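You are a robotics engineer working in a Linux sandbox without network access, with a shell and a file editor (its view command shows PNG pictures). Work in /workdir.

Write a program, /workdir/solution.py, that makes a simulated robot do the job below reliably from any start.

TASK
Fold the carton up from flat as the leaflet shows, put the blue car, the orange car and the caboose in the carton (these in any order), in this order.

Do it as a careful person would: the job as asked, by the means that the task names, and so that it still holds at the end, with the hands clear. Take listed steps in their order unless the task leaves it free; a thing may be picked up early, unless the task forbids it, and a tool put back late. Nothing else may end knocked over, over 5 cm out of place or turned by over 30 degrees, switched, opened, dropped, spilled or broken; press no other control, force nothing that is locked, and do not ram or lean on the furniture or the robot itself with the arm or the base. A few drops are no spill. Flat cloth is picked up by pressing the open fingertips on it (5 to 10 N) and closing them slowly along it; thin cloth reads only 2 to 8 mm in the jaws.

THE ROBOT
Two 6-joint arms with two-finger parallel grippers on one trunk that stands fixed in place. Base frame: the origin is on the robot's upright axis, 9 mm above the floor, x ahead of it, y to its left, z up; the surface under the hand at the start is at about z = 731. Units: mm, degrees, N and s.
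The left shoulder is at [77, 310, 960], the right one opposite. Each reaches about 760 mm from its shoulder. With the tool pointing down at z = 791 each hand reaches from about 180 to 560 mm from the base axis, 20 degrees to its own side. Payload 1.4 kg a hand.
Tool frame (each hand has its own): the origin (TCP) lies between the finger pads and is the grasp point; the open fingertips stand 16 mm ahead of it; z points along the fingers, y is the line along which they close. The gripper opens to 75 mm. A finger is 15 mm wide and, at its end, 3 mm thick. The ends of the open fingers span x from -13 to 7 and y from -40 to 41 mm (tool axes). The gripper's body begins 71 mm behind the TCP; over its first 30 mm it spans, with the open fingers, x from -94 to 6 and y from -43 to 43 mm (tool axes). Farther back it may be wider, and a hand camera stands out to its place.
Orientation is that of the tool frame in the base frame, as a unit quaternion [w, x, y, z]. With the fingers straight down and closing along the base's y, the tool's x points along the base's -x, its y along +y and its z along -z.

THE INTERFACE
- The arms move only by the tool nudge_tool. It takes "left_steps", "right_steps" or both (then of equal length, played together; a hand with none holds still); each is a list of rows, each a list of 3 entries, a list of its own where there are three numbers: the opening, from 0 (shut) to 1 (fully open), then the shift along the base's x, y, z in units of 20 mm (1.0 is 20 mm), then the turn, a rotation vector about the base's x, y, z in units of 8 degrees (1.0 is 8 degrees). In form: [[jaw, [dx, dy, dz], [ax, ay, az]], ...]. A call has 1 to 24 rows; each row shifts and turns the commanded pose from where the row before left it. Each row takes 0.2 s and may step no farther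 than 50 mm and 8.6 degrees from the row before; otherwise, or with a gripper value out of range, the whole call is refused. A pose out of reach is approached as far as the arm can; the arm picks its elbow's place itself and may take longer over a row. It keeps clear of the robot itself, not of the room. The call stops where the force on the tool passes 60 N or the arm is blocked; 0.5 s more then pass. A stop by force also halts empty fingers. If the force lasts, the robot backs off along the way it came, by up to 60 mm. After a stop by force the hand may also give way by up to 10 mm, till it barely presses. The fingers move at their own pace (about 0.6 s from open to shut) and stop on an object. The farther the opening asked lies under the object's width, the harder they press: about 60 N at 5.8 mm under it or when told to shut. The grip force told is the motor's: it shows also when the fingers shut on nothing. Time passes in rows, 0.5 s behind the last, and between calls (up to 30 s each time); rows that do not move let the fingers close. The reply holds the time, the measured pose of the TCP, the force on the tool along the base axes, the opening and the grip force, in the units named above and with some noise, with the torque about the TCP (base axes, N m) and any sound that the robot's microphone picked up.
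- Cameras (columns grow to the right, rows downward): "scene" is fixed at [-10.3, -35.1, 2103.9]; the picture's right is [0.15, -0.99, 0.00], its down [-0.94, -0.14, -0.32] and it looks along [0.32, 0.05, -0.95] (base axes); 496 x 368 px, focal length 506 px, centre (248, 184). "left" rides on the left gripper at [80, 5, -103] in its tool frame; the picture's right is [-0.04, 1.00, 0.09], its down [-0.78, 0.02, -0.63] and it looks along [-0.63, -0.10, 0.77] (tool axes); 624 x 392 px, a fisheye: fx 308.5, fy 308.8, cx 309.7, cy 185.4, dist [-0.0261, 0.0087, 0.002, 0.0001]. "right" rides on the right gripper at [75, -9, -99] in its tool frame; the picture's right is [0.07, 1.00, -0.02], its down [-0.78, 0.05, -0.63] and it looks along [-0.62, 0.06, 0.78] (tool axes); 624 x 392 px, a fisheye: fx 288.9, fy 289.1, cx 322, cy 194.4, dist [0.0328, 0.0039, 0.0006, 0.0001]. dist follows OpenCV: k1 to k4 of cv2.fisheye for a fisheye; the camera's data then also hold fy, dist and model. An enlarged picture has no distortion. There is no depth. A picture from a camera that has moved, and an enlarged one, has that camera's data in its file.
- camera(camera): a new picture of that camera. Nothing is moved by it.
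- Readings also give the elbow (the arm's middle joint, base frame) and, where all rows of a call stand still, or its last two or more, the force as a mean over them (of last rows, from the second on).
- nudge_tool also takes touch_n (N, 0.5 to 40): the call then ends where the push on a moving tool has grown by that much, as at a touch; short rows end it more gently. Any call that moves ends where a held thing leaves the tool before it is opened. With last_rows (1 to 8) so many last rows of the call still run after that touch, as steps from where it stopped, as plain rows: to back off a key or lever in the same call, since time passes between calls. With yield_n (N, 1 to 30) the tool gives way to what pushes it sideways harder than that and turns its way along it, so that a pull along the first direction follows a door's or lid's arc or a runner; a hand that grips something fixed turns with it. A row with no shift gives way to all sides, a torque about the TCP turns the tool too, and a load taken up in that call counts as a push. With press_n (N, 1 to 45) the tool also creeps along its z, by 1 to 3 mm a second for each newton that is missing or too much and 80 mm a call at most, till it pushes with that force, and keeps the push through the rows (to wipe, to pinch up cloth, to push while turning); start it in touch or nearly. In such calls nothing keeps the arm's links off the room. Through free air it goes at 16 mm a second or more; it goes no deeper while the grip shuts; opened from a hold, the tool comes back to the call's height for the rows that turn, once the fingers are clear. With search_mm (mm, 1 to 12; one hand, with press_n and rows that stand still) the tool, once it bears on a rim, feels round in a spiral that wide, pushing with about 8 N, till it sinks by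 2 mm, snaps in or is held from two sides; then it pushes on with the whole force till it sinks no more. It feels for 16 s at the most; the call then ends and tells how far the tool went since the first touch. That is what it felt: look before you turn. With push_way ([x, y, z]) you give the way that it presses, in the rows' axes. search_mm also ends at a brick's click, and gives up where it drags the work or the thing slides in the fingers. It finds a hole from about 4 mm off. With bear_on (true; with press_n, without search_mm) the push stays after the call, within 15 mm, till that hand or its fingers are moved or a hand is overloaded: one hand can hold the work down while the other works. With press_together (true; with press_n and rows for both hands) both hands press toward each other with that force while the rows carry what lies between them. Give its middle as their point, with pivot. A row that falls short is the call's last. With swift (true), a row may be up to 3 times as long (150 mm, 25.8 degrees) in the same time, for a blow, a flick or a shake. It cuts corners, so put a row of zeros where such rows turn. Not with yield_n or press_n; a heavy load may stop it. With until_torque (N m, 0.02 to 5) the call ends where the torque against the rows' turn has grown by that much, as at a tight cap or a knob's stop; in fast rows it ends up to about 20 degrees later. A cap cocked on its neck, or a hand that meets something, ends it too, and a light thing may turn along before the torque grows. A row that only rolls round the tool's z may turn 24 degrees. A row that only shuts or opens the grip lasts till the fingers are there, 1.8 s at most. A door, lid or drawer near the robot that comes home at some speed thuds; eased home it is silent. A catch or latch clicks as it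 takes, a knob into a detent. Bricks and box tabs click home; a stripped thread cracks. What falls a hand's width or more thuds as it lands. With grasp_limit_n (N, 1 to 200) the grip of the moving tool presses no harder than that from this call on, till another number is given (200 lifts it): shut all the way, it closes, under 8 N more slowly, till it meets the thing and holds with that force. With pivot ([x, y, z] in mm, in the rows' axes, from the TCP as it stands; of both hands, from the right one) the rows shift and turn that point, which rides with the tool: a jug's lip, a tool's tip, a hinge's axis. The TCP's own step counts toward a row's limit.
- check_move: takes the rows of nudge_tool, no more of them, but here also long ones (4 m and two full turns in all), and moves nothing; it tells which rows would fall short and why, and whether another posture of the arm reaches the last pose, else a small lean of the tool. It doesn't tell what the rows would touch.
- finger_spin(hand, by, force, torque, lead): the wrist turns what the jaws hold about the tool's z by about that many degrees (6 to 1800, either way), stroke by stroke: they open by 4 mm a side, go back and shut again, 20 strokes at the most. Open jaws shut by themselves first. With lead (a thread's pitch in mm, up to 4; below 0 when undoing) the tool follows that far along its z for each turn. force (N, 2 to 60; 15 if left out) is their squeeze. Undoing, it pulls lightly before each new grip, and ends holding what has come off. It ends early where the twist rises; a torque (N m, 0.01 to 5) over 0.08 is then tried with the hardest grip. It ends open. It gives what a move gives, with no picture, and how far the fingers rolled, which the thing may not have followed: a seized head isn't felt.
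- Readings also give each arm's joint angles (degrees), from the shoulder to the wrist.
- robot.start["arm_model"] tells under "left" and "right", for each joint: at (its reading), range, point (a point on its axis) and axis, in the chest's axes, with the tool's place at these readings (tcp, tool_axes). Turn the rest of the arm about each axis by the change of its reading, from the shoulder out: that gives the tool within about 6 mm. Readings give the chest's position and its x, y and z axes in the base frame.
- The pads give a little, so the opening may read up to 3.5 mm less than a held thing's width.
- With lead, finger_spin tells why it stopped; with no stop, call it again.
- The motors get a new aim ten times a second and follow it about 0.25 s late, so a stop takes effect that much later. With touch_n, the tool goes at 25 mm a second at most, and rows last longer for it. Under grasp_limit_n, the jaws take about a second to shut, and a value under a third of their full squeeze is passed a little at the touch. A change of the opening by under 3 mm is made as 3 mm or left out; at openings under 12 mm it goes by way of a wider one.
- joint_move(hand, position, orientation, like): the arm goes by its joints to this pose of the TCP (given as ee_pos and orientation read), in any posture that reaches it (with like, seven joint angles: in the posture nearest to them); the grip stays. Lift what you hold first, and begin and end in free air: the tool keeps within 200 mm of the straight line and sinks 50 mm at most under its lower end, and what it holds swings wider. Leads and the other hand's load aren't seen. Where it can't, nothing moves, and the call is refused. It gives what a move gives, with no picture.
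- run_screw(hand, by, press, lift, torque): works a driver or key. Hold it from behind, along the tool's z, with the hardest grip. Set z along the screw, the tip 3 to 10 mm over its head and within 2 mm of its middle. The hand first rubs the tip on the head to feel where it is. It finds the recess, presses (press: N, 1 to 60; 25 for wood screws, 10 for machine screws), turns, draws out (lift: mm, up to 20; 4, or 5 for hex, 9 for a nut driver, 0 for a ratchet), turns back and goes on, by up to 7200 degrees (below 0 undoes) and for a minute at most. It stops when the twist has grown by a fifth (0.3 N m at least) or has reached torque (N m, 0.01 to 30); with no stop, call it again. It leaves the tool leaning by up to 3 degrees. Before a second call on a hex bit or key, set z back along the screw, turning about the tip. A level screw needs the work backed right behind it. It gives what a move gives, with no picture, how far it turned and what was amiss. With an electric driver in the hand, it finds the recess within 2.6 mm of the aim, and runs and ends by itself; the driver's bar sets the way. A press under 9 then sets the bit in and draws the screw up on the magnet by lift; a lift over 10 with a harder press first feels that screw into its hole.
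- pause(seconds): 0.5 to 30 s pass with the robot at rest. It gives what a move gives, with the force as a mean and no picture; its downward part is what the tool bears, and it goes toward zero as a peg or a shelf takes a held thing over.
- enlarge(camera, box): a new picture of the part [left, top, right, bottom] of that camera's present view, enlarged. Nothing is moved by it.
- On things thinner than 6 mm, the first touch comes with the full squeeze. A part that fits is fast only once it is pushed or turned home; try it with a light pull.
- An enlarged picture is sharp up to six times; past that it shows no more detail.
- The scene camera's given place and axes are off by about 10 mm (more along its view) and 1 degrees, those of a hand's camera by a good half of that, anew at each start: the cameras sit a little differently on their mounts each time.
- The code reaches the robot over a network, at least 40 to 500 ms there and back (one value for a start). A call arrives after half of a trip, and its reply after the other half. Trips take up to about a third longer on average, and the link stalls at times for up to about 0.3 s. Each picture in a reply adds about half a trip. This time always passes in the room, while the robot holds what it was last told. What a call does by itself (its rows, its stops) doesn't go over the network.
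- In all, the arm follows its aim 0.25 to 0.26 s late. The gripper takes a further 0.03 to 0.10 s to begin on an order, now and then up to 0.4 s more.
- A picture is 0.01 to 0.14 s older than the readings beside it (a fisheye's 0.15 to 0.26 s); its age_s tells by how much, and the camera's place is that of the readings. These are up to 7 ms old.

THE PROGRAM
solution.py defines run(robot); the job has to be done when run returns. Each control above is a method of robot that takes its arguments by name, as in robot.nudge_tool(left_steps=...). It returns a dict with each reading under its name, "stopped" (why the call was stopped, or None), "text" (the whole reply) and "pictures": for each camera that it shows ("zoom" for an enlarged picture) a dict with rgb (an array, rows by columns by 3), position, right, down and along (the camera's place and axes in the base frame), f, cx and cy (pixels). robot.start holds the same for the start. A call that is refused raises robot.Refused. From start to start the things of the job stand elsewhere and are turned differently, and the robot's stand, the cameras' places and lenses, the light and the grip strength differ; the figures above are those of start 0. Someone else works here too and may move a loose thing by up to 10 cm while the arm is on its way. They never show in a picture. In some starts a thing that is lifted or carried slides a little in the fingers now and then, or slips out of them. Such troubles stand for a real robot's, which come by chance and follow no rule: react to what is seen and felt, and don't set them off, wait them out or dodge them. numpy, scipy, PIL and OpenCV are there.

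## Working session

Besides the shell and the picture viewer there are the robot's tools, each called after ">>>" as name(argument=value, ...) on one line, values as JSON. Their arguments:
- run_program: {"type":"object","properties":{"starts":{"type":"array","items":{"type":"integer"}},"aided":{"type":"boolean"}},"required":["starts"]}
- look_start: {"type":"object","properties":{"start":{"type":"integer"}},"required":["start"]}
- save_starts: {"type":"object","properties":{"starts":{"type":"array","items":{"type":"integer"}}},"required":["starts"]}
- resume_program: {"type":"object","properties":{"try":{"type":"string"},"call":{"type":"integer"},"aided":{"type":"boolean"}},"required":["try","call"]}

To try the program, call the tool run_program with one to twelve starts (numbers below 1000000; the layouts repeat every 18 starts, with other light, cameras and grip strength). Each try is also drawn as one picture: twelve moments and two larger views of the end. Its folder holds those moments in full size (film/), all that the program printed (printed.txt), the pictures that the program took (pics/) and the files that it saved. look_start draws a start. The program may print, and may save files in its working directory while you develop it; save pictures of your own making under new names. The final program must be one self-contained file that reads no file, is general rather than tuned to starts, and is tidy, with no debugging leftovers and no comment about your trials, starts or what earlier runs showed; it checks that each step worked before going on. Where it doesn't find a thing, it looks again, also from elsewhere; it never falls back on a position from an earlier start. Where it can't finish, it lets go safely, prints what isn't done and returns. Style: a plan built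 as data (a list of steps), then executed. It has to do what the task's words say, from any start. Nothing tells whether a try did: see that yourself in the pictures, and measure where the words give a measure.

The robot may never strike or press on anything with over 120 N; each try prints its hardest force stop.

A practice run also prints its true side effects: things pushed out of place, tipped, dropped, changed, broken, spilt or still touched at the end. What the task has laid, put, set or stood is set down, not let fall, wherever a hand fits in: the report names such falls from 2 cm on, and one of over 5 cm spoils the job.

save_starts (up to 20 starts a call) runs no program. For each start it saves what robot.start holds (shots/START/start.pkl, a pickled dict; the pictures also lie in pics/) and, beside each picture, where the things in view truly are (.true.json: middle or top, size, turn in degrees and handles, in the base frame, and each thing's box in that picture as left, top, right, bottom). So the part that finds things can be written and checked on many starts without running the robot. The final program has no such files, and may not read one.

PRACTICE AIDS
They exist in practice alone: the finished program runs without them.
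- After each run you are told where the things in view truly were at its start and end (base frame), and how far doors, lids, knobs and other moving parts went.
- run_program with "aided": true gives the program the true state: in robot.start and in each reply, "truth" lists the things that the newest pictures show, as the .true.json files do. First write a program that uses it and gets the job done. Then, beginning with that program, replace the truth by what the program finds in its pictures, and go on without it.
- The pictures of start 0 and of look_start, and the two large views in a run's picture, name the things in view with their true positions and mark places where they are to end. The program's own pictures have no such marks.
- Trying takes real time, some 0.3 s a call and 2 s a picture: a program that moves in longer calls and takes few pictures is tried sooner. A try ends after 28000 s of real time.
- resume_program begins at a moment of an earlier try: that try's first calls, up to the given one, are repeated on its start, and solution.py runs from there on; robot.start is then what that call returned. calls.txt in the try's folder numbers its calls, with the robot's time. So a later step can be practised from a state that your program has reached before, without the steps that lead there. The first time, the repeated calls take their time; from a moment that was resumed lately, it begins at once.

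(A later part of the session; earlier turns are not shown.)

```bash
cd /workdir && wc -l src/*.py && cat build.sh && cat tools/clean.py && ls runs | tail -8 && cat dev/t1.py && cat dev/p.py
```

```text
   113 src/10_geometry.py
   269 src/20_arm.py
   198 src/30_vision.py
   135 src/40_carton.py
   197 src/45_tracking.py
   151 src/47_cars.py
   201 src/50_space.py
   233 src/60_eyes.py
   580 src/70_folding.py
   170 src/75_packing.py
   122 src/80_job.py
  2369 total
#!/bin/bash
cat src/*.py "$@" > solution.py
# builds the final single file without debug hooks
import glob,re
s=''.join(open(f).read() for f in sorted(glob.glob('/workdir/src/*.py')))
s=s.replace('''        for a, b in SPLIT(ways):
            self.rig.play({worker: ways[a:b], hold.hand: counter[a:b]}, step=9, grasp_limit_n=squeeze)
''','''        self.rig.play({worker: ways, hold.hand: counter}, step=9, grasp_limit_n=squeeze)
''')
s=re.sub(r'(?m)^ *DBG\d?\(.*\n','',s)
assert 'DBG' not in s and 'SPLIT' not in s
open('/workdir/solution.py','w').write(s.rstrip()+'\n'); compile(s,'s','exec')
083_start23
084_start23
085_start23
086_start32
087_start32
088_start21
089_start21
090_start21
def run(robot):
    job=boot(robot,globals().get("STATE"))
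    try:
        if "STATE" in globals(): job.eyes.look_over()
        job.execute()
    except Trouble as e: print("CAN'T",e)
    job.finish(); print('END',G['spy'].n,G['spy'].t)
SPL=4; FROM=9999; CAMS=()
def ACT(job):
    job.folder.lock_side(Panel('inner',0,-1))
    job.eyes.look_over(); job.execute(); job.finish()
```

```bash
cd /workdir && cat src/70_folding.py
```

```text
# ---------------------------------------------------------------- folding

HOLD_FORCE, WIPE_FORCE = 40.0, 48.0
CARD_GRIP = 30.0
FLAT, LIFTED = 7.0, 18.0
PINCH_SPAN = 68.0
# The opening, the inward tilt and the outer fingertip's height while the jaws close a side wall.
CLOSING = np.repeat([(35, 0, 23), (35, 6, 14), (31, 8, 15), (26, 8, 15), (20, 6, 16), (14, 3, 17), (7.5, 0, 19)], 3, 0)
EASY = 26.0


def pad(rotation, jaw, inner):
    """The lowest point of the pad that lies towards (inner = 1) or away from (-1) the frame's +x."""
    return TIP + vec(-5.5 * np.tanh(8 * rotation[2, 0]), inner * np.sign(rotation[0, 1]) * jaw / 2, 0)


def across_crease(yaw, lean, tilt=0.0):
    """Jaws closing along the frame's x, leaning along the crease, the hand tilted inwards over it."""
    return turn(Y, tilt) @ turn(X, lean) @ downward(yaw)


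def ray(angle):
    """Along a panel that has been folded this far, in the frame that faces it."""
    return vec(-cos(angle), 0, sin(angle))


def flap_edge(y, upright, roll):
    """The side flap's free edge, with the outer wall so far up and the inner wall so far rolled."""
    return (vec(-SIDE_HINGE, y, CARD / 2) + WALL_HEIGHT * ray(upright) + (INNER_HINGE - TOP_HINGE) * ray(upright + roll / 2)
            + (SIDE_EDGE - INNER_HINGE) * ray(upright + roll) - CARD / 2 * ray(upright + roll + 90))


def on_flap(frame, y, rotation, shape, jaw, inner, depth):
    """A fingertip pushing the side flap on, so far below the flap's edge."""
    heading, steepest = sum(shape), np.degrees(np.arctan2(-rotation[2, 2], rotation[0, 2]))
    push = np.interp(heading, (0, 40, 90, 160, 225, 245), (0.5, 1.5, 2.2, 3.2, 3.2, 0))
    force = push * ray(np.interp(heading, (0, 90, 160, 225, 270), (90, 180, 230, 285, 360)))
    force -= np.interp(heading, (20, 60), (1.5, 0)) * ray(shape[0] + shape[1] / 2)
    at = pad(rotation, jaw + np.interp(heading, (90, 180), (10, 0)) * (inner > 0), inner)
    return way(frame, flap_edge(y, *shape) - depth * ray(max(heading, steepest)), rotation, jaw, at, force)


def on_wall(frame, y, rotation, angle, effort, last_jaw=34):
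    """The outer pad carrying a wall round its crease; at first it lifts the edge by friction."""
    steepest = np.degrees(np.arctan2(-rotation[2, 2], rotation[0, 2]))
    jaw, depth = np.interp(angle, (30, 90), (FULL_JAW, last_jaw)), np.interp(angle, (35, 75), (11, 14))
    point = vec(-WALL_HINGE - CARD / 2 * sin(angle), y, CARD / 2) + WALL_HEIGHT * ray(angle) - depth * ray(max(angle, steepest))
    bend = np.interp(angle, (20, 45, 90, 150), (0, 3.5, 6.5, 9))
    force = bend * ray(angle + 90) - np.interp(angle, (20, 60), (5, 1)) * ray(angle)
    return way(frame, point, rotation, jaw, pad(rotation, jaw, -1), effort * force)


def splinted(frame, y, yaw, lean, upright, heading, jaw, push):
    """The jaws round the side flap down to just past its top crease, so that only this crease can bend."""
    rotation = across_crease(yaw, lean, heading - 90)
    point = vec(-SIDE_HINGE, y, CARD / 2) + (WALL_HEIGHT - 5) * ray(upright)
    return way(frame, point, rotation, jaw, pad(rotation, 0, 1), push * ray(upright + 90))


def run_up(frame, first, gap, height=35):
    """Comes down outside an edge, so as to meet it from the side."""
    outside = shifted(first, -gap * frame[:3, 0])
    return [shifted(outside, height * Z - 8 * frame[:3, 0]), outside]


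def astride(frame, y, yaw, lean, slant, jaw, height, behind=0.0, force=(0, 0, 0)):
    """The jaws round the top of a side wall, with the outer fingertip at this height and so far behind the wall."""
    rotation = across_crease(yaw, lean, slant)
    return way(frame, vec(-SIDE_HINGE - 0.5 - behind, y, height), rotation, jaw, pad(rotation, jaw, -1), force)


def over_the_ears(frame, y, yaw, lean, tilt, spare=0.0):
    """The inner fingertip holds the inner wall just above the ears; with no opening to spare, the other keeps the outer wall up."""
    height = np.interp(tilt, (-38, -22), (50, 54)) + spare * sin(tilt)
    return astride(frame, y, yaw, lean, tilt, 42 + spare, height, spare * cos(tilt), (3, 0, -3))


def ploughing(frame, y, rotation, angle, jaw, inner):
    """A fingertip under the outer wall, which it has raised to this angle."""
    point = vec(-SIDE_HINGE, y, CARD / 2) + 52 * ray(angle) + 4.5 * ray(angle - 90)
    push = np.interp(angle, (18, 28, 38, 48, 58), (0, 4, 5, 5, 4))
    return way(frame, point, rotation, jaw, pad(rotation, jaw, inner), push * ray(angle + 90))


def mounting_flap(frame, y, yaw, lean, tilt):
    """The inner finger ploughs the outer wall upright and rides over its top onto the inner wall; the other comes down behind."""
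    rotation = across_crease(yaw, lean, tilt / 2)
    ways = [ploughing(frame, y, rotation, angle, 14, 1) for angle in range(18, 59, 10)]
    outside = shifted(ways[0], -75 * frame[:3, 0] + 10 * Z)
    ways += [on_flap(frame, y, rotation, shape, jaw, 1, depth) for *shape, jaw, depth in (
        (68, 46, 14, 58), (80, 50, 14, 47), (90, 54, 40, 37), (90, 56, 75, 35))]
    return [shifted(outside, 45 * Z), outside, *ways, *[over_the_ears(frame, y, yaw, lean, tilt, spare) for spare in (33, 22, 11, 0)]]


def catching_flap(frame, y, yaw, lean, tilt, upright):
    """The open jaws come down round a flap that has sprung back curled, and the outer pad stands it up."""
    as_wall, ways = frame @ pose_of((WALL_HINGE - SIDE_HINGE) * X), []
    for angle in np.linspace(max(18, upright - 5), 95, 8):
        rotation = across_crease(yaw, lean, np.interp(angle, (50, 90), (tilt / 2, tilt)))
        ways.append(ploughing(frame, y, rotation, angle, FULL_JAW, -1) if angle < 41 else on_wall(as_wall, y, rotation, angle, 0.5, FULL_JAW))
    return run_up(frame, ways[0], np.interp(upright, (20, 46), (22, 9)), 60) + ways


def rolling_down(frame, y, yaw, lean, tilt):
    """The inner finger rolls the inner wall down into the carton."""
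    stages = [((tilt - 14) / 2, 46, 41, 1, (2, 0, -3)), (-14, 46, 33, 3, (1, 0, -3)), (-8, 39, 26, 4, (0, 0, -3))]
    return [over_the_ears(frame, y, yaw, lean, tilt)] + [astride(frame, y, yaw, lean, *stage) for stage in stages]


def closing_up(frame, y, yaw, lean):
    """The jaws close the doubled wall; rocking back on its top as they do so lifts the tabs over the floor."""
    return [astride(frame, y, yaw, lean, slant, jaw, height, 45 * sin(slant)) for jaw, slant, height in CLOSING]


def awkwardness(carton):
    """Grows as the carton lies farther from square in front of the robot."""
    return abs(carton[0, 3] - 395) / 8 + abs(carton[1, 3]) / 16 + abs(yaw_of(carton)) / 3


class Moves:
    """Works out the ways in which the hands could bend each crease, best first."""

    def __init__(self, rig, space):
        self.rig, self.space = rig, space

    def stances(self, places, tilts):
        """Hands, places along a crease and turns of the tool to choose from."""
        return product(self.rig.hands, places, (90, -90), range(-40, 41, 10), tilts)

    def pinches(self, wall):
        """The open fingers stand astride a flat wall, from its edge to past its crease, and tilt."""
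        space, options = self.space, []
        frame = space.carton @ facing(wall)
        for hand, y, yaw, lean, angle in self.stances(range(-90, 91, 30), (32, 36)):
            rotation = across_crease(yaw, lean, -2.5 if space.folds[wall] < FLAT else 0.5)
            pin, point = pad(rotation, FULL_JAW, 1), vec(PINCH_SPAN - WALL_EDGE, y, CARD)
            landed = way(frame, point, rotation, FULL_JAW, pin)
            tilted = way(frame, point, turn(Y, angle) @ rotation, FULL_JAW, pin, -HOLD_FORCE * Z)
            rim = BOARD_HALF[0] - abs(within(space.board, carry(frame, vec(-WALL_EDGE, y, 0)))[0])
            cost = abs(lean) / 2 + abs(y) / 15 + np.interp(rim, (-25, -8, 8, 18), (15, 60, 60, 0)) + 36 - angle
            options.append(Option(cost, hand, [shifted(landed, 30 * Z), landed, tilted, shifted(tilted, 37 * Z)], angle))
        return [best(space.rank(options, space.standing(with_ears(wall))))]

    def wall_sweeps(self, wall):
        """A pad takes the lifted edge and sweeps the wall far past upright, since it springs back."""
        space, options = self.space, []
        frame = space.carton @ facing(wall)
        for hand, y, yaw, lean, tilt in self.stances((-90, -60, -30, 0, 30, 60, 90), (-20, -10, -3)):
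            start = max(14, 20 + tilt, space.folds[wall] - 12)
            stages = [(angle, 1) for angle in np.r_[start, np.linspace(start, 152, 13), 152]] + [(125, 0), (95, 0), (60, 0)]
            ways = [on_wall(frame, y, across_crease(yaw, lean, np.interp(angle, (40, 90), (tilt, tilt / 2))), angle, effort)
                    for angle, effort in stages]
            ways = run_up(frame, ways[0], 12) + ways + [shifted(ways[-1], 35 * Z)]
            options.append(Option(abs(lean) / 2 + (tilt + 20) / 2 + abs(y) / 20, hand, ways))
        moving = [rim_points(with_ears(wall), {**space.folds, wall: angle}) for angle in range(105, 151, 15)]
        return self.with_pin(space.rank(options, space.standing(with_ears(wall))), moving)

    def wall_raisings(self, wall):
        sweep = self.wall_sweeps(wall)
        return sweep if self.space.folds[wall] >= LIFTED else [max(*self.pinches(wall), sweep[0], key=cost_of)]

    def ear_sweeps(self, ear, farthest=158):
        """The shut fingers sweep an ear in and on, so that it springs back to nearly square."""
        space, wall, options = self.space, Panel("wall", ear.x, 0), []
        start, leaning, touch = space.folds[ear], min(space.folds[wall], 70), vec(ear.x * 118, ear.y * 153, CARD / 2)
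        angles = np.r_[max(start - 25, -3), np.linspace(start, farthest, 11), 115, 80, 50]
        stages = [{ear: angle, wall: np.interp(angle, (100, farthest), (leaning, 54))} for angle in angles]
        plates = [space.carton @ panel_pose(ear, folds) for folds in stages]
        pushes = [0] + [crease_torque(angle, start, 56) / 46 + 0.5 for angle in angles[1:-3]] + [0] * 3
        ridges = np.vstack([along(tip, root, 2) for tip, root in FINGER_RIDGES])
        ridges = np.vstack([ridges, ridges * (1, -1, 1)]) - TIP
        for yaw, ahead, left in product(range(-120, 121, 30), (-20, -10, 0, 12, 24, 36), (-24, -12, 0, 12, 24)):
            rotation = space.carton[:3, :3] @ downward(yaw, ahead, left)
            ways, overhang = [], []
            for plate, push in zip(plates, pushes):
                local = plate[:3, :3].T @ rotation
                finger = ridges @ local.T
                lead = finger[finger[:, 0] * ear.x < 20, 2].max()
                ways.append(way(plate, touch - (lead + CARD / 2) * Z, local, 0, force=push * Z))
                overhang.append(lead)
            ways[0] = shifted(ways[0], 18 * cos(angles[0]) * ear.x * space.carton[:3, 0])
            lifts = [max(0, 9 - within(space.carton, carry(w.pose, TIP))[2]) for w in ways]
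            ways = [w._replace(pose=shifted(w, lift * Z).pose) for w, lift in zip(ways, lifts)]
            ways = [shifted(ways[0], 45 * Z), *ways, shifted(ways[-1], 35 * Z)]
            cost = np.hypot(ahead, left) / 3 + max(overhang[4:]) / 2 + overhang[-4]
            options += [Option(cost, hand, ways) for hand in self.rig.hands]
        moving = [rim_points([ear], folds) for folds in stages[-8:-3:2]]
        return self.with_pin(space.rank(options, space.standing([ear]), enough=8), moving)

    def side_sweeps(self, outer):
        """A pad takes the side flap's lifted edge and raises the flap as a whole.

        The jaws then break the top crease, which would otherwise stay stiff and keep the tabs
        out of their slots, and stand the outer wall upright.
        """
        space, flap, options = self.space, side_flap(outer), []
        frame = space.carton @ facing(outer)
        for hand, y, yaw, lean, tilt in self.stances((-10, 0, 10), (-30, -20)):
            rotation = across_crease(yaw, lean, tilt)
            ways = [on_flap(frame, y, rotation, shape, jaw, -1, depth) for *shape, jaw, depth in (
                *[(7, 4, 75, 15)] * 2, (14, 12, 75, 15), (22, 20, 75, 15), (30, 28, 70, 15), (42, 28, 60, 15),
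                (55, 22, 48, 15), (92 + tilt, 16, 40, 15), (94 + tilt, 10, 40, 38), (96 + tilt, 4, 40, 62))]
            ways += [splinted(frame, y, yaw, lean, *stage) for stage in (
                (76, 70, 14, 1), *[(70, 70, 0, 0)] * 5, (58, 80, 0, -4), (45, 90, 0, -7), (30, 100, 0, -7),
                *[(15, 106, 0, -8)] * 2, (45, 100, 0, 0), (75, 98, 0, 3), (91, 96, 0, 4),
                (70, 85, 0, 1), (48, 78, 0, 0), (48, 78, 30, 0))]
            ways = run_up(frame, ways[0], 16) + ways + [shifted(ways[-1], -80 * ways[-1].pose[:3, 2])]
            options.append(Option(abs(lean) + (tilt + 30) + abs(y) / 6, hand, ways))
        moving = [rim_points(flap, dict(zip(flap, (92, 5))))]
        return self.team(space.rank(options, space.standing(whole_side(outer))), partial(self.clamps, walls=WALLS, moving=moving))

    def rolls(self, inner):
        """One finger rolls the inner wall over and down, and the other backs the outer wall.

        The ear of a wall that leans out would prop the inner wall up, so the other hand holds
        one wall upright till the inner wall lies over its ear, and then the other wall.
        """
        space, flap, options = self.space, side_flap(inner), []
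        frame, (upright, curl) = space.carton @ facing(inner), map(space.folds.get, flap)
        for hand, *stance in self.stances((-25, 0, 25), (-38, -30, -22)):
            over = catching_flap(frame, *stance, upright) if curl > CURLED else mounting_flap(frame, *stance)
            y, _, lean, tilt = stance
            cost = abs(lean) / 2 + tilt + 38 + abs(y) / 5
            options.append(Option(cost, hand, over + rolling_down(frame, *stance) + closing_up(frame, *stance[:3]), len(over)))
        moving = [rim_points(flap, dict(zip(flap, (95, roll)))) for roll in range(40, 160, 20)]
        ranked = space.rank(options, space.standing(whole_side(inner)), enough=8)
        leaning = [wall for wall in WALLS if space.folds[wall] < 80]
        if leaning and curl < CURLED:
            return self.team(ranked, *[partial(self.clamps, walls=[wall], moving=moving) for wall in WALLS])
        if leaning or upright < 20:
            return self.team(ranked, partial(self.clamps, walls=leaning or WALLS, moving=moving))
        return self.with_pin(ranked, moving)

    def straddles(self, inner):
        """The fingers come astride a side wall that is rolled in, but whose tabs haven't found their slots."""
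        frame, options = self.space.carton @ facing(inner), []
        for hand, y, yaw, lean, _ in self.stances((-25, 0, 25), [0]):
            ways = closing_up(frame, y, yaw, lean)
            options.append(Option(abs(lean) / 2 + abs(y) / 5, hand, [shifted(ways[0], 65 * Z), *ways]))
        return self.with_pin(self.space.rank(options, self.space.standing(whole_side(inner)), enough=8), [])

    def presses(self, inner):
        """The ends of the shut fingers lie across the top of a side wall."""
< truncated lines 244-292 >
...rton can slide past the cars, those that suit both arms first."""
        space, options = self.space, []
        rim, corners, outside = rim_points(space.folds, space.folds), flat_corners(FLOOR), space.without(space.packed()).cars
        rim = np.vstack([rim, *product((-40, 0, 40), (-225, -200, 200, 225), [CARD])])

        def room(pose):
            return np.min([beside(car, carry(pose, rim)) for car in outside.values()], initial=60)

        least = min(room(space.carton) - 2, 12)
        for x, y, yaw in product(range(-60, 61, 15), range(-160, 161, 20), range(-24, 25, 6)):
            pose = level_pose(*carry(space.board, vec(x, y, 0))[:2], space.carton[2, 3], yaw)
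            on_board = np.abs(within(space.board, carry(pose, corners))[:, 0]).max() < BOARD_HALF[0]
            if on_board and within(space.board, carry(pose, rim))[:, 0].max() < 180 and room(pose) > least:
                if min(map(room, poses_between(space.carton, pose, 7))) > least:
                    options.append(Option(awkwardness(pose) + (60 - room(pose)) / 8, None, None, pose))
        return sorted(options, key=cost_of)

    def effort(self, plan, panel):
        try:
            return plan(panel)[0].cost
        except NoRoom:
            return np.inf

    def better_place(self, plan, panel, effort):
        """The haul to a place where the panel is clearly easier to fold, or None."""
        space, here, hauls = self.space, self.space.carton, []
        walls = [wall for wall in WALLS if space.folds[wall] > 45]
        grips = sorted((grip for hand in self.rig.hands for grip in self.clamps(hand, walls)), key=cost_of)[:80]
        places = self.places() if grips else []
        for _ in range(16):
            if not places or (hauls and best(hauls).cost < EASY - 8):
                break
            place = places[0].choice
            places = [other for other in places if norm(change_between(place, other.choice) * (1, 1, 0, 0, 0, 3)) > 30]
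            try:
                haul = self.haul(place, grips)
            except NoRoom:
                continue
            space.move_carton(place)
            hauls.append(haul._replace(cost=self.effort(plan, panel) + awkwardness(place) - awkwardness(here)))
            space.move_carton(here)
        return best(hauls) if hauls and best(hauls).cost < effort - 8 else None

    def with_pin(self, options, moving):
        return self.team(options, partial(self.pins, moving=moving))

    def team(self, options, *kinds):
        """The best of the options that leaves the other hand room for a hold of each kind, and those holds."""
        holds, teams = {}, []
        for work in options[:60]:
            if teams and work.cost > best(teams).cost - 5 * len(kinds):
                break
            if work.hand not in holds:
                holds[work.hand] = [kind(self.rig.other(work.hand)) for kind in kinds]
            chosen = [partner(work, own) for own in holds[work.hand]]
            if all(chosen):
                teams.append(Option(work.cost + sum(map(cost_of, chosen)), None, None, (work, *chosen)))
        return best(teams).choice


def partner(work, holds):
    """The hold that best keeps out of the working arm's way and keeps the carton from spinning."""
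    if not holds:
        return None
    places, forces = np.array([(w.pose[:3, 3], w.wrench[:3]) for w in work.ways]).swapaxes(0, 1)
    levers = places - np.array([hold.ways[-1].pose[None, :3, 3] for hold in holds])
    costs = np.abs(np.cross(levers, forces)[..., 2]).max(1) / 50 + list(map(cost_of, holds))
    balls, fitting = swept(work.hand, work.ways[::2]), []
    for batch in np.array_split(np.argsort(costs), len(holds) // 30 + 1):
        if fitting and best(fitting).cost < costs[batch[0]]:
            break
        held = swept(holds[0].hand, [holds[k].ways[end] for k in batch for end in (0, -1)])
        gaps = ball_gaps(held, balls).reshape(len(batch), -1).min(1)
        fitting += [holds[k]._replace(cost=costs[k] + max(0, 12 - gap)) for k, gap in zip(batch, gaps) if gap > 0]
    return min(fitting, key=cost_of, default=None)


class Folder:
    """Bends the carton's creases."""

    def __init__(self, rig, space, mover, eyes):
        self.rig, self.space, self.mover, self.eyes = rig, space, mover, eyes
        self.moves = Moves(rig, space)
        self.clicked, self.deeds = set(), {inner: [] for inner in INNERS}

    def arrive(self, option, held=False, later=()):
        """Goes to an option's first waypoint, and moves the option to where that hand then sees the carton."""
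        hand = option.hand
        self.mover.travel(hand, [*option.ways, *later], other_stays=held)
        correction = self.eyes.apparent_carton(hand, held) @ np.linalg.inv(self.space.carton)
        ways = [w._replace(pose=correction @ w.pose) for w in option.ways]
        self.rig.settle(hand, ways[0])
        return option._replace(ways=ways)

    def bear_down(self, hand, force, at=TIP):
        """Presses from where the fingers have come to rest, till they sink no further; gives that place of rest."""
        for _ in range(5):
            rest, height = hand.here, hand.reading[2, 3]
            self.rig.move(hand, pushing(rest, at, -force * Z), step=8)
            if height - hand.reading[2, 3] < 0.4 * (height - hand.command[2, 3]):
                break
        return rest

    def prise(self, wall):
        """One fingertip pins the floor while the other squeezes the wall's edge, and the hand tilts."""
        rig, flat = self.rig, self.space.folds[wall] < FLAT
        _, hand, (_, landed, tilted, clear), angle = self.arrive(*self.moves.pinches(wall))
        frame, shut = self.space.carton @ facing(wall), PINCH_SPAN - 21

        def pressing(waypoint, hook_force, shove):
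            rotation = frame[:3, :3].T @ waypoint.pose[:3, :3]
            pinned = pushing(waypoint._replace(jaw=shut), pad(rotation, PINCH_SPAN, 1), shove * frame[:3, 0] - HOLD_FORCE * Z)
            return pushing(pinned, pad(rotation, PINCH_SPAN, -1), hook_force * Z)

        rig.move(hand, landed, step=6)
        bearing = TIP if flat else pad(frame[:3, :3].T @ landed.pose[:3, :3], FULL_JAW, 1)
        self.bear_down(hand, 22, bearing)
        astride = shifted(hand.here, 3 * frame[:3, 0])
        closing = [pressing(astride, hook_force * flat, 4) for hook_force in (-5, -5, -4, -3, -2, -2)]
        rig.move(hand, closing[0]._replace(jaw=FULL_JAW), *closing[1:], grasp_limit_n=10)
        DBG('close', hand, frame, -1)
        rotation = frame[:3, :3].T @ hand.pose[:3, :3]
        pin = pad(rotation, hand.width + 3, 1)
        pivot = within(frame, carry(hand.pose, pin))
        rig.move(hand, *[pressing(way(frame, pivot, turn(Y, tilt) @ rotation, shut, pin), 3, 10 * sin(tilt))
                         for tilt in np.r_[1, np.linspace(3, angle, 7)]])
        DBG('tilt', hand, frame, -1)
        if shut + 2 < hand.width < FULL_JAW - 3:
            self.space.folds[wall] = sprung_back(self.space.folds[wall] + angle - 2)
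        free = shifted(tilted, 7 * Z)
        rig.move(hand, free._replace(jaw=shut), free, free, clear, grasp_limit_n=10)
        DBG('rel', hand, frame, -1)

    def take_hold(self, hold):
        """Lands the holding hand and presses; gives the hold as it was taken."""
        hand, force = hold.hand, -hold.ways[-1].wrench[2]
        self.rig.move(hand, *hold.ways[1:-1], pushing(hold.ways[-2], TIP, -10 * Z), step=10, grasp_limit_n=CARD_GRIP)
        rest = self.bear_down(hand, force)
        DBG('hold', hand, self.space.carton, 0, hold.ways[-1])
        if hold.choice:
            self.space.folds[hold.choice] = UPRIGHT
        return hold._replace(ways=hold.ways[:-1] + [rest, pushing(rest, TIP, -force * Z)])

    def let_go(self, hold):
        loose = shifted(hold.ways[-3], 8 * Z)
        self.rig.move(hold.hand, hold.ways[-2], loose, loose._replace(jaw=hold.ways[0].jaw), hold.ways[0], step=20)

    def against(self, hold, worker, ways, squeeze=CARD_GRIP):
        """Plays the worker's waypoints while the holder pushes the other way."""
        counter = [pushing(hold.ways[-1], TIP, -0.7 * w.wrench[:3] * (1, 1, 0)) for w in ways]
        for a, b in SPLIT(ways):
            self.rig.play({worker: ways[a:b], hold.hand: counter[a:b]}, step=9, grasp_limit_n=squeeze)
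            DBG('w%d' % b, worker, self.space.carton, 0, ways[b - 1])

    def take_places(self, work, hold):
        """One hand takes its hold, and the other comes to the start of its work."""
        hold = self.take_hold(self.arrive(hold))
        return self.arrive(work, held=True), hold

    def sweep(self, work, hold):
        work, hold = self.take_places(work, hold)
        self.against(hold, work.hand, work.ways)
        self.let_go(hold)

    def shift_carton(self, haul):
        """Takes the carton by a wall and slides it to another place on the board."""
        rig, hand = self.rig, haul.hand
        grip = self.arrive(haul.choice, later=haul.ways)
        rig.move(hand, *grip.ways[1:-2], *[grip.ways[-3]._replace(jaw=0)] * 4, step=10, grasp_limit_n=CARD_GRIP)
        DBG('grip', hand, self.space.carton, 0, grip.ways[-3])
        *path, free, clear = haul.ways
        rig.move(hand, *path, *[shifted(path[-1], -5 * Z)] * 2, step=10, swing=3)
        self.space.move_carton(path[-1].pose @ np.linalg.inv(path[0].pose) @ self.space.carton)
        DBG('haul', hand, self.space.carton, 0, path[-1])
        rig.move(hand, *[shifted(free, 20 * grip.choice.x * self.space.carton[:3, 0])] * 3, clear, step=20)

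    def raise_wall(self, wall):
        if self.space.folds[wall] < LIFTED:
            return self.prise(wall)
        self.sweep(*self.moves.wall_sweeps(wall))
        self.space.folds.update(zip(with_ears(wall), (sprung_back(145), -5, -5)))

    def tuck_ear(self, ear):
        self.sweep(*self.moves.ear_sweeps(ear))
        self.space.folds.update({ear: sprung_back(158), Panel("wall", ear.x, 0): 62})

    def get_under(self, outer, work, hold):
        """If the side wall lies flat, the holding hand tips the carton up till the other's fingertip is under it."""
        rig, gripped, flat = self.rig, hold.ways[-3]._replace(jaw=0), self.space.folds[outer] < 20
        if flat:
            rig.move(hold.hand, *[gripped] * 4, shifted(gripped, 42 * Z), step=10, grasp_limit_n=CARD_GRIP)
        DBG('hoist', hold.hand, self.space.carton, 0)
        rig.move(work.hand, *work.ways[1:3], step=9)
        DBG('under', work.hand, self.space.carton, 0, work.ways[2])
        if flat:
            rig.move(hold.hand, gripped, hold.ways[-1], step=10)
        DBG('down', hold.hand, self.space.carton, 0)

    def raise_side(self, outer):
        work, hold = self.take_places(*self.moves.side_sweeps(outer))
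        self.get_under(outer, work, hold)
        self.against(hold, work.hand, work.ways[3:])
        self.let_go(hold)
        self.space.folds.update(zip(side_flap(outer), (sprung_back(105), 25)))

    def roll_side(self, inner):
        work, hold, *further = self.moves.rolls(inner)
        work, hold = self.take_places(work, hold)
        self.get_under(side_flap(inner)[0], work, hold)
        self.against(hold, work.hand, work.ways[3:work.choice])
        self.space.folds.update(zip(whole_side(inner), (90, 62, 90, 90)))
        for second in further:
            self.let_go(hold)
            hold = self.take_hold(self.arrive(second, held=True))
        self.against(hold, work.hand, work.ways[work.choice:-len(CLOSING)])
        if work.hand.pose[2, 3] > work.hand.goal.pose[2, 3] + 14:
            raise Trouble("something props the inner wall up")
        self.seat_tabs(work, hold)

    def reseat_tabs(self, inner):
        self.seat_tabs(*self.take_places(*self.moves.straddles(inner)))

    def wipe_down(self, hand):
        """Pushes the shut jaws down a wall; rocking them in its plane, where there is room, keeps the pads from sticking."""
        rest, other = self.bear_down(hand, WIPE_FORCE), self.rig.other(hand)
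        DBG('seat', hand, self.space.carton, 0)

        def rocked(angle):
            return pushing(rest._replace(pose=rest.pose @ pose_of(np.zeros(3), turn(Y, angle))), TIP, -WIPE_FORCE * Z)

        def room(waypoint):
            return min(self.space.margins(hand, [waypoint]).min(), gap_between(swept(hand, [waypoint]), swept(other, [other.goal])))

        self.rig.move(hand, *[max(rocked(-8), rocked(8), key=room), rocked(0)] * 2, swing=2.5)
        DBG('rock', hand, self.space.carton, 0)

    def seat_tabs(self, work, hold):
        """Closes the doubled wall, and wipes the inner wall down in a grip so light that it slides on the outer one."""
        rig, hand, closing = self.rig, work.hand, work.ways[-len(CLOSING):]
        for first in (0, 12, 9, 12, 6):
            self.against(hold, hand, closing[first:] + closing[-3:], squeeze=50)
            if hand.width < 11 and hand.squeeze < 18:
                break
        if hand.width > 13:
            raise Trouble("the side wall doesn't close")
        self.wipe_down(hand)
        relieved = shifted(closing[-1], min(0, hand.pose[2, 3] + 8 - closing[-1].pose[2, 3]) * Z)
        loose = relieved._replace(jaw=22)
        rig.move(hand, *[relieved] * 3, loose, loose, shifted(loose, 75 * Z), step=15)
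        DBG('off', hand, self.space.carton, 0)
        self.let_go(hold)

    def press_home(self, inner):
        _, hand, (above, on_top, _), _ = self.arrive(*self.moves.presses(inner))
        self.rig.move(hand, on_top, pushing(on_top, TIP, -10 * Z), step=6)
        DBG('land', hand, self.space.carton, 0)
        self.bear_down(hand, HOLD_FORCE)
        DBG('top', hand, self.space.carton, 0)
        self.rig.move(hand, on_top, above, step=12)

    def next_locking(self, inner):
        """What a side wall needs next to get locked: the moves for it, and the deed."""
        if not is_rolled(inner, self.space.folds):
            return self.moves.rolls, self.roll_side
        if self.deeds[inner][-1:] == [self.press_home]:
            return self.moves.straddles, self.reseat_tabs
        return self.moves.presses, self.press_home

    def lockings(self, inner):
        return self.next_locking(inner)[0](inner)

    def lock_side(self, inner):
        deed, clicks = self.next_locking(inner)[1], self.rig.clicks
        if deed == self.roll_side:
            self.clicked.discard(inner)
            self.deeds[inner].clear()
        try:
            deed(inner)
        finally:
            self.clicked |= {inner} if self.rig.clicks > clicks else set()
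        self.deeds[inner].append(deed)
        self.space.folds.update(zip(side_flap(inner), (90, 180)))

    def lockedness(self, inner):
        """1 for a side that is rolled in and pressed home, and has clicked or stays shut after all that can be done."""
        presses = self.deeds[inner].count(self.press_home)
        return is_rolled(inner, self.space.folds) * (2 + min(presses, 1) + (inner in self.clicked or presses > 2)) / 4
```

```bash
cd /workdir && sed -n 242,295p src/70_folding.py; cat src/75_packing.py src/80_job.py
```

```text
    def presses(self, inner):
        """The ends of the shut fingers lie across the top of a side wall."""
        frame, options = self.space.carton @ facing(inner), []
        for hand, y, yaw, askew, lean, tilt in product(
                self.rig.hands, (-40, 0, 40), (0, 180), (-40, -20, 0, 20, 40), range(-30, 31, 10), (-10, 0, 10)):
            on_top = way(frame, vec(-INSIDE[1] - 2, y, WALL_HEIGHT + 4), across_crease(yaw + askew, lean, tilt), 0)
            cost = abs(askew) / 5 + abs(lean) / 4 + abs(tilt) + abs(y) / 20
            options.append(Option(cost, hand, [shifted(on_top, 30 * Z), on_top, pushing(on_top, TIP, -HOLD_FORCE * Z)]))
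        return [best(self.space.rank(options, self.space.standing(whole_side(inner))))]

    def in_the_way(self, moving, without=()):
        return np.vstack([self.space.standing(without)] + [carry(self.space.carton, points) for points in moving])

    def pins(self, hand, moving):
        """The shut fingers press the floor down, clear of the card that is to move."""
        options = []
        for x, y, yaw, ahead, left in product(
                (-40, -15, 15, 40), (-25, 0, 25, 50, 75), (-60, -30, 0, 30, 60), (-10, 0, 12, 24, 36), (0, 12, 24, 36)):
            rotation = downward(yaw, ahead, -hand.side * left)
            pressed = way(self.space.carton, vec(x, hand.side * y, CARD), rotation, 0, force=-HOLD_FORCE * Z)
            options.append(Option(np.hypot(ahead, left) / 2 + np.hypot(x, y) / 10 + abs(yaw) / 30, hand, [pressed]))
        return [option._replace(ways=[shifted(option.ways[0], rise * Z) for rise in (12, 0)] + option.ways)
                for option in self.space.rank(options, self.in_the_way(moving), enough=10)]

    def clamps(self, hand, walls, moving=()):
        """The fingers close round one of the walls, which sets it upright, and press the floor down at its foot."""
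        ranked = []
        for wall in walls:
            frame, start, options = self.space.carton @ facing(wall), min(self.space.folds[wall], UPRIGHT), []
            stages = [(30 * cos(start), z, 68) for z in (80, 11)]
            stages += [(36 * cos(angle), 11 + 50 * (sin(angle) - sin(start)), 5 + 56 * cos(angle))
                       for angle in np.linspace(start, 90, 4)] + [(0, 12, 5), (0, CARD, 5)]
            for y, yaw, lean in product(range(-75, 76, 15), (90, -90), range(-40, 41, 10)):
                rotation = across_crease(yaw, lean)
                ways = [way(frame, vec(-WALL_HINGE - out, y, z), rotation, jaw, pad(rotation, 0, 1)) for out, z, jaw in stages]
                options.append(Option(abs(lean) / 2 + abs(y) / 20, hand, ways + [pushing(ways[-1], TIP, -22 * Z)], wall))
            ranked += self.space.rank(options, self.in_the_way(moving, [wall] + OUTERS + INNERS), enough=10)
        return ranked

    def haul(self, place, grips):
        """The best of the grips on a wall that can take the carton to the place."""
        options = []
        for grip in grips:
            held = np.linalg.inv(self.space.carton) @ shifted(grip.ways[-3], 5 * Z).pose
            path = [Way(pose @ held, 0) for pose in poses_between(self.space.carton, place, 5)]
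            free = path[-1]._replace(jaw=grip.ways[0].jaw)
            options.append(Option(grip.cost, grip.hand, path + [free, shifted(free, 65 * Z)], grip))
        return best(self.space.rank(options))

    def places(self):
        """Places on the board to which the carton can slide past the cars, those that suit both arms first."""
        space, options = self.space, []
        rim, corners, outside = rim_points(space.folds, space.folds), flat_corners(FLOOR), space.without(space.packed()).cars
        rim = np.vstack([rim, *product((-40, 0, 40), (-225, -200, 200, 225), [CARD])])
# ---------------------------------------------------------------- packing

CAR_GRIP = 14.0
CARRY_HEIGHT = 88.0
LET_GO = 7.0


def waist(name, car):
    """Where the middle between the fingertips belongs on a car, in its own frame, and its width there."""
    foot, model = -car.size[2] / 2, MODELS[name]
    if car.roll:
        return vec(0, -np.sign(car.roll) * WHEELS / 2, foot + 11), car.size[1] - WHEELS
    return vec(0, 0, foot + model.eaves * car.size[0] / model.size[0] - 14), car.size[1]


def finger_backs(name, car, height, opening):
    """Points on the outside of both fingers, so high over the car's foot, when they are open by so much more than its width."""
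    middle, width = waist(name, car)
    thickness = np.interp(height - car.size[2] / 2 - middle[2], (0, 22, 60), (3, 7, 23))
    return carry(car.pose, middle + np.outer((1, -1), ((width + opening) / 2 + thickness) * Y))


class Packer:
    """Puts the cars into the carton side by side, along its length."""

    def __init__(self, rig, space, mover, eyes, folder):
        self.rig, self.space, self.mover, self.eyes, self.folder = rig, space, mover, eyes, folder
        self.set_down = set()

    def lane(self, name, x, yaw):
        """The car as it would stand in the carton, so far behind the middle."""
        car = self.space.cars[name]
        return car._replace(pose=self.space.carton @ level_pose(x, 0, CARD + car.size[2] / 2, yaw))

    def berths(self, name):
        """Places for a car that leave the fingers room: by a wall while more cars are to come, else in the widest gap."""
        space, found = self.space, []
        neighbours = [space.cars[other] for other in space.packed() if other != name]
        for side, yaw in product((1, -1), (90, -90)):
            options = []
            for x in range(0, 56):
                placed = self.lane(name, side * x, yaw)
                outline = footprint(placed._replace(size=placed.size + 12))
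                high, low = (np.vstack([outline, finger_backs(name, placed, *at)]) for at in ((WALL_HEIGHT - 4, 0), (44, LET_GO)))
                by_wall = INSIDE[0] - np.abs(within(space.carton, high)[:, 0]).max()
                room = min([by_wall] + [beside(other, outline if other.roll else low).min() for other in neighbours])
                waste = by_wall if len(neighbours) < len(MODELS) - 1 else -room
                options.append(Option(waste + 5 * max(0, -room), None, None, placed.pose))
            found.append(best(options))
        return [berth.choice for berth in found if berth.cost < best(found).cost + 2]

    def sidings(self, name):
        """Places for a car across its own end of the board, clear of the carton and of the other cars; the farthest first."""
        space, car = self.space, self.space.cars[name]
        side = np.sign(within(space.board, car.pose[:3, 3])[1])
        taken = np.vstack([space.card(), *map(footprint, space.without([name]).cars.values())])
        poses = [space.board @ level_pose(x, side * (BOARD_HALF[1] + beyond), car.size[2] / 2 - BOARD_THICKNESS * (beyond > 0), yaw)
                 for beyond, x, yaw in product((40, -30, -85), (-90, 0, 90, 115), (0, 180)) if beyond > 0 or x <= 90]
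        return [pose for pose in poses if beside(Car(pose, car.size + (30, 50, 0)), taken).min() > 0]

    def grips(self, name):
        """The jaws close across the car's middle; each option also tells how the car then sits in the hand."""
        space, car, options = self.space, self.space.cars[name], []
        middle, width = waist(name, car)
        for hand, yaw, lean, tilt, spare in product(self.rig.hands, (0, 180), range(-30, 31, 10), (0, 10, -10, 20, -20), (30, 20, 12)):
            square = turn(Y, lean) @ downward(yaw)
            grip = way(car.pose, middle, turn(X, tilt) @ square, min(width + spare, FULL_JAW))
            load = car._replace(pose=np.linalg.inv(way(np.eye(4), middle, square, 0).pose))
            hover = shifted(grip, car.pose[:3, :3] @ turn(X, tilt) @ (62 * Z))
            lifted = shifted(grip, CARRY_HEIGHT * Z)._replace(jaw=0)
            options.append(Option(abs(lean) / 4 + abs(tilt) + (30 - spare) / 2, hand, [hover, grip, lifted], load))
        return space.without([name]).rank(options, space.standing(), enough=10)

    def transfer(self, name, berths):
        """The best way down into one of the berths, the earlier the better, with the grip on the car that allows it."""
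        space, options = self.space, []
        for grip, (rank, berth) in product(self.grips(name), enumerate(berths)):
            low = Way(berth @ np.linalg.inv(grip.choice.pose), 0)
            off_wall = -np.clip(within(space.carton, berth[:3, 3])[0] / 8, -6, 6) * space.carton[:3, 0]
            ways = [shifted(low, rise * Z + off_wall) for rise in (CARRY_HEIGHT, 22)] + [low]
            options.append(Option(grip.cost + rank, grip.hand, ways, grip))
        return best(space.without([name, *space.packed()]).rank(options))

    def prospects(self, name):
        """How hard a car is to pack; while the carton is empty and easy to move, how hard the hardest car is."""
        cars = self.space.cars
        if self.space.packed():
            return [self.transfer(name, self.berths(name)) if name in cars else NO_EFFORT]
        each = [self.transfer(other, [self.lane(other, 0, yaw).pose for yaw in (90, -90)]) for other in cars if self.grips(other)]
        return [max(each, key=cost_of, default=NO_EFFORT)]

    def urgency(self, name):
        """A car that has fallen into the carton comes first, then one on its side, which needs a berth by a wall."""
        return 2 * (name in self.space.packed()) + (name in self.space.cars and self.space.cars[name].roll != 0)

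    def holds_car(self, hand, name):
        return bool(hand.load) and abs(hand.width - waist(name, hand.load)[1]) < 14

    def pick_up(self, name, grip, later):
        """Takes the car as the hand sees it from right above; gives the waypoints that would put it back."""
        rig, hand = self.rig, grip.hand
        self.mover.travel(hand, grip.ways + later)
        correction = self.eyes.apparent_car(hand, name).pose @ np.linalg.inv(self.space.cars[name].pose)
        hover, low, lifted = (w._replace(pose=correction @ w.pose) for w in grip.ways)
        rig.settle(hand, hover)
        rig.move(hand, low, low, step=8, touch_n=25)
        rig.settle(hand, low)
        DBG('at car', hand, self.space.cars[name].pose, 0, low)
        rig.move(hand, low, *[low._replace(jaw=0)] * 8, grasp_limit_n=CAR_GRIP)
        DBG('grip', hand, self.space.cars[name].pose, 0, low)
        hand.load = grip.choice
        del self.space.cars[name]
        return [lifted, *(shifted(low, rise * Z)._replace(jaw=0) for rise in (22, 0))]

    def release(self, name, hand):
        """Notes that the hand no longer has the car, which is taken to lie under it."""
        pose, size = hand.pose @ hand.load.pose, hand.load.size
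        self.space.cars[name] = hand.load._replace(pose=level_pose(*pose[:2, 3], self.space.carton[2, 3] + CARD + size[2] / 2, yaw_of(pose)))
        hand.load = None

    def put_down(self, name, hand, above, near, low):
        """Lowers the car till its wheels bear and opens the jaws a little; a dip frees a roof's edge that clings to a pad."""
        try:
            if not self.holds_car(hand, name):
                raise Trouble("the %s isn't in the fingers" % name)
            self.rig.move(hand, near, shifted(low, 10 * Z), step=8)
            DBG('near', hand, self.space.carton, 0, low)
            self.rig.move(hand, *[shifted(low, -3 * Z)] * 2, step=4)
            DBG('low', hand, self.space.carton, 0, low)
        finally:
            self.release(name, hand)
        free = hand.goal._replace(jaw=hand.width + LET_GO)
        self.rig.move(hand, *[shifted(free, rise * Z) for rise in (0, 0, -3, -6, -9, -9, 30)], above._replace(jaw=free.jaw), step=10)
        DBG('up', hand, self.space.carton, 0, above)

    def move_car(self, name, places, arrive):
        """Carries a car to one of the places that a function gives for it; if that fails, it goes back."""
        self.eyes.locate_car(name)
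        descent = self.transfer(name, places(name))
        hand, way_back = descent.hand, self.pick_up(name, descent.choice, descent.ways)
        try:
            if self.holds_car(hand, name):
                self.rig.move(hand, way_back[0], step=12)
            if self.holds_car(hand, name):
                descent = arrive(descent)
        except Trouble:
            with suppress(Trouble):
                self.mover.travel(hand, way_back)
            self.put_down(name, hand, *way_back)
            raise
        self.put_down(name, hand, *descent.ways)

    def pack(self, name):
        self.set_down.discard(name)
        self.move_car(name, self.berths, self.folder.arrive)
        self.set_down.add(name)

    def set_aside(self, name):
        self.move_car(name, self.sidings, lambda descent: self.mover.travel(descent.hand, descent.ways) or descent)

    def hindrance(self):
        """The car that most keeps the carton from sliding to a good place, if there is one and it can go elsewhere."""
        def cost_without(*names):
            return min(map(cost_of, Moves(self.rig, self.space.without(names)).places()), default=np.inf)

        movable = [name for name in self.space.without(self.space.packed()).cars if self.sidings(name)]
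        name = min(movable, key=cost_without, default=None)
        return name if name and cost_without(name) < cost_without() - 1 else None


# ---------------------------------------------------------------- the job

# A step treats each of its parts in any order. Progress tells how far a part is (1 is done),
# prospects how hard it would be where the carton lies, and act has one go at it.
Step = namedtuple("Step", "text parts progress prospects act urgency", defaults=[lambda part: 0])
MOST_GOES, MOST_SETBACKS = 80, 8


class Job:
    """Holds the plan, and works through it with a look at the work after each go."""

    def __init__(self, robot):
        self.rig, self.space = Rig(robot), Space(TABLE_MIDDLE, TABLE_MIDDLE)
        self.mover = Mover(self.rig, self.space)
        self.eyes = Eyes(self.rig, self.space, self.mover)
        self.folder = folder = Folder(self.rig, self.space, self.mover, self.eyes)
        self.packer = packer = Packer(self.rig, self.space, self.mover, self.eyes, folder)
        self.done, self.setbacks = set(), Counter()
        self.plan = [
            Step("clear the flat carton of cars", list(MODELS), self.car_clear, lambda name: [NO_EFFORT], packer.set_aside),
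            Step("raise the front and the back wall", WALLS, self.wall_up, folder.moves.wall_raisings, folder.raise_wall),
            Step("fold the four ears in", EARS, self.ear_in, folder.moves.ear_sweeps, folder.tuck_ear),
            Step("raise the side walls", OUTERS, self.side_up, folder.moves.side_sweeps, folder.raise_side),
            Step("roll the side walls over till their tabs click", INNERS, folder.lockedness, folder.lockings, folder.lock_side,
                 self.uncurled),
            Step("put the cars in the carton", list(MODELS), self.car_packed, packer.prospects, packer.pack, packer.urgency),
        ]

    def car_clear(self, name):
        """A car that stands over the card's edge would be tipped by the folding."""
        space = self.space
        untouched = max(map(space.folds.get, WALLS)) < FLAT and not self.setbacks[name]
        return not (untouched and name in space.cars and beside(space.cars[name], space.card()).min() < 4)

    def has_rolled_side(self):
        return any(self.space.folds[inner] > CURLED for inner in INNERS)

    def wall_up(self, wall):
        return self.space.folds[wall] / 50 + self.has_rolled_side()

    def ear_in(self, ear):
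        return self.space.folds[ear] / (74 - 4 * self.setbacks[ear]) + self.has_rolled_side()

    def side_up(self, outer):
        return max(self.space.folds[panel] for panel in side_flap(outer)) / 18

    def uncurled(self, inner):
        """A flap that has sprung back curled is best left till the other side holds the walls upright."""
        return self.space.folds[inner] < CURLED or is_rolled(inner, self.space.folds)

    def car_packed(self, name):
        gently = name in self.packer.set_down or self.setbacks[name] > 2
        return (name in self.space.packed()) * (1 if gently else 0.05)

    def open_parts(self, step):
        """The parts that aren't done; one that was done has to fall back clearly to be taken up again."""
        for part in step.parts:
            if step.progress(part) >= 1:
                self.done.add(part)
            elif step.progress(part) < 0.75:
                self.done.discard(part)
        return [part for part in step.parts if part not in self.done]

    def make_room(self, step, part, effort):
        """Slides the carton to where the part is easier to get at; if nothing else helps, a car is set aside for that."""
        haul = self.folder.moves.better_place(step.prospects, part, effort)
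        if not haul and effort == np.inf and (name := self.packer.hindrance()):
            self.packer.set_aside(name)
            self.eyes.look_over()
            haul = self.folder.moves.better_place(step.prospects, part, effort)
        if haul:
            self.folder.shift_carton(haul)
            self.eyes.look_over()

    def have_a_go(self, step, parts):
        """Treats the easiest of the parts, and looks whether that has brought it on."""
        moves, self.space.restlessness = self.folder.moves, 0
        efforts = {part: moves.effort(step.prospects, part) for part in parts}
        part = min(parts, key=lambda part: min(efforts[part], 90) + 50 * self.setbacks[part] - 95 * step.urgency(part))
        before, effort = step.progress(part), efforts[part] + 10 * self.setbacks[part]
        DBG5(self, part, efforts)
        try:
            if effort > EASY:
                self.make_room(step, part, effort)
            self.space.restlessness = 12 * self.setbacks[part]
            step.act(part)
        except Trouble as trouble:
            print("While trying to %s: %s" % (step.text, trouble))
            self.mover.back_off()
        self.space.restlessness = 0
        self.eyes.look_over()
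        if step.progress(part) < min(1, before + 0.08):
            self.setbacks[part] += 1
        else:
            self.rig.left.wariness = self.rig.right.wariness = 0.0

    def execute(self):
        for _ in range(MOST_GOES):
            step = next(filter(self.open_parts, self.plan), None)
            parts = step and [part for part in self.open_parts(step) if self.setbacks[part] < MOST_SETBACKS]
            if not parts:
                return
            self.have_a_go(step, parts)

    def finish(self):
        """Takes the hands away and tells what isn't done."""
        self.mover.back_off()
        for hand in self.rig.hands:
            with suppress(Trouble):
                self.mover.withdraw(hand)
        for step in filter(self.open_parts, self.plan):
            print("Not done: %s (%d of %d left)" % (step.text, len(self.open_parts(step)), len(step.parts)))


def run(robot):
    job = Job(robot)
    try:
        job.eyes.survey()
        job.execute()
    except Trouble as trouble:
        print("Can't go on: %s" % trouble)
    job.finish()
```

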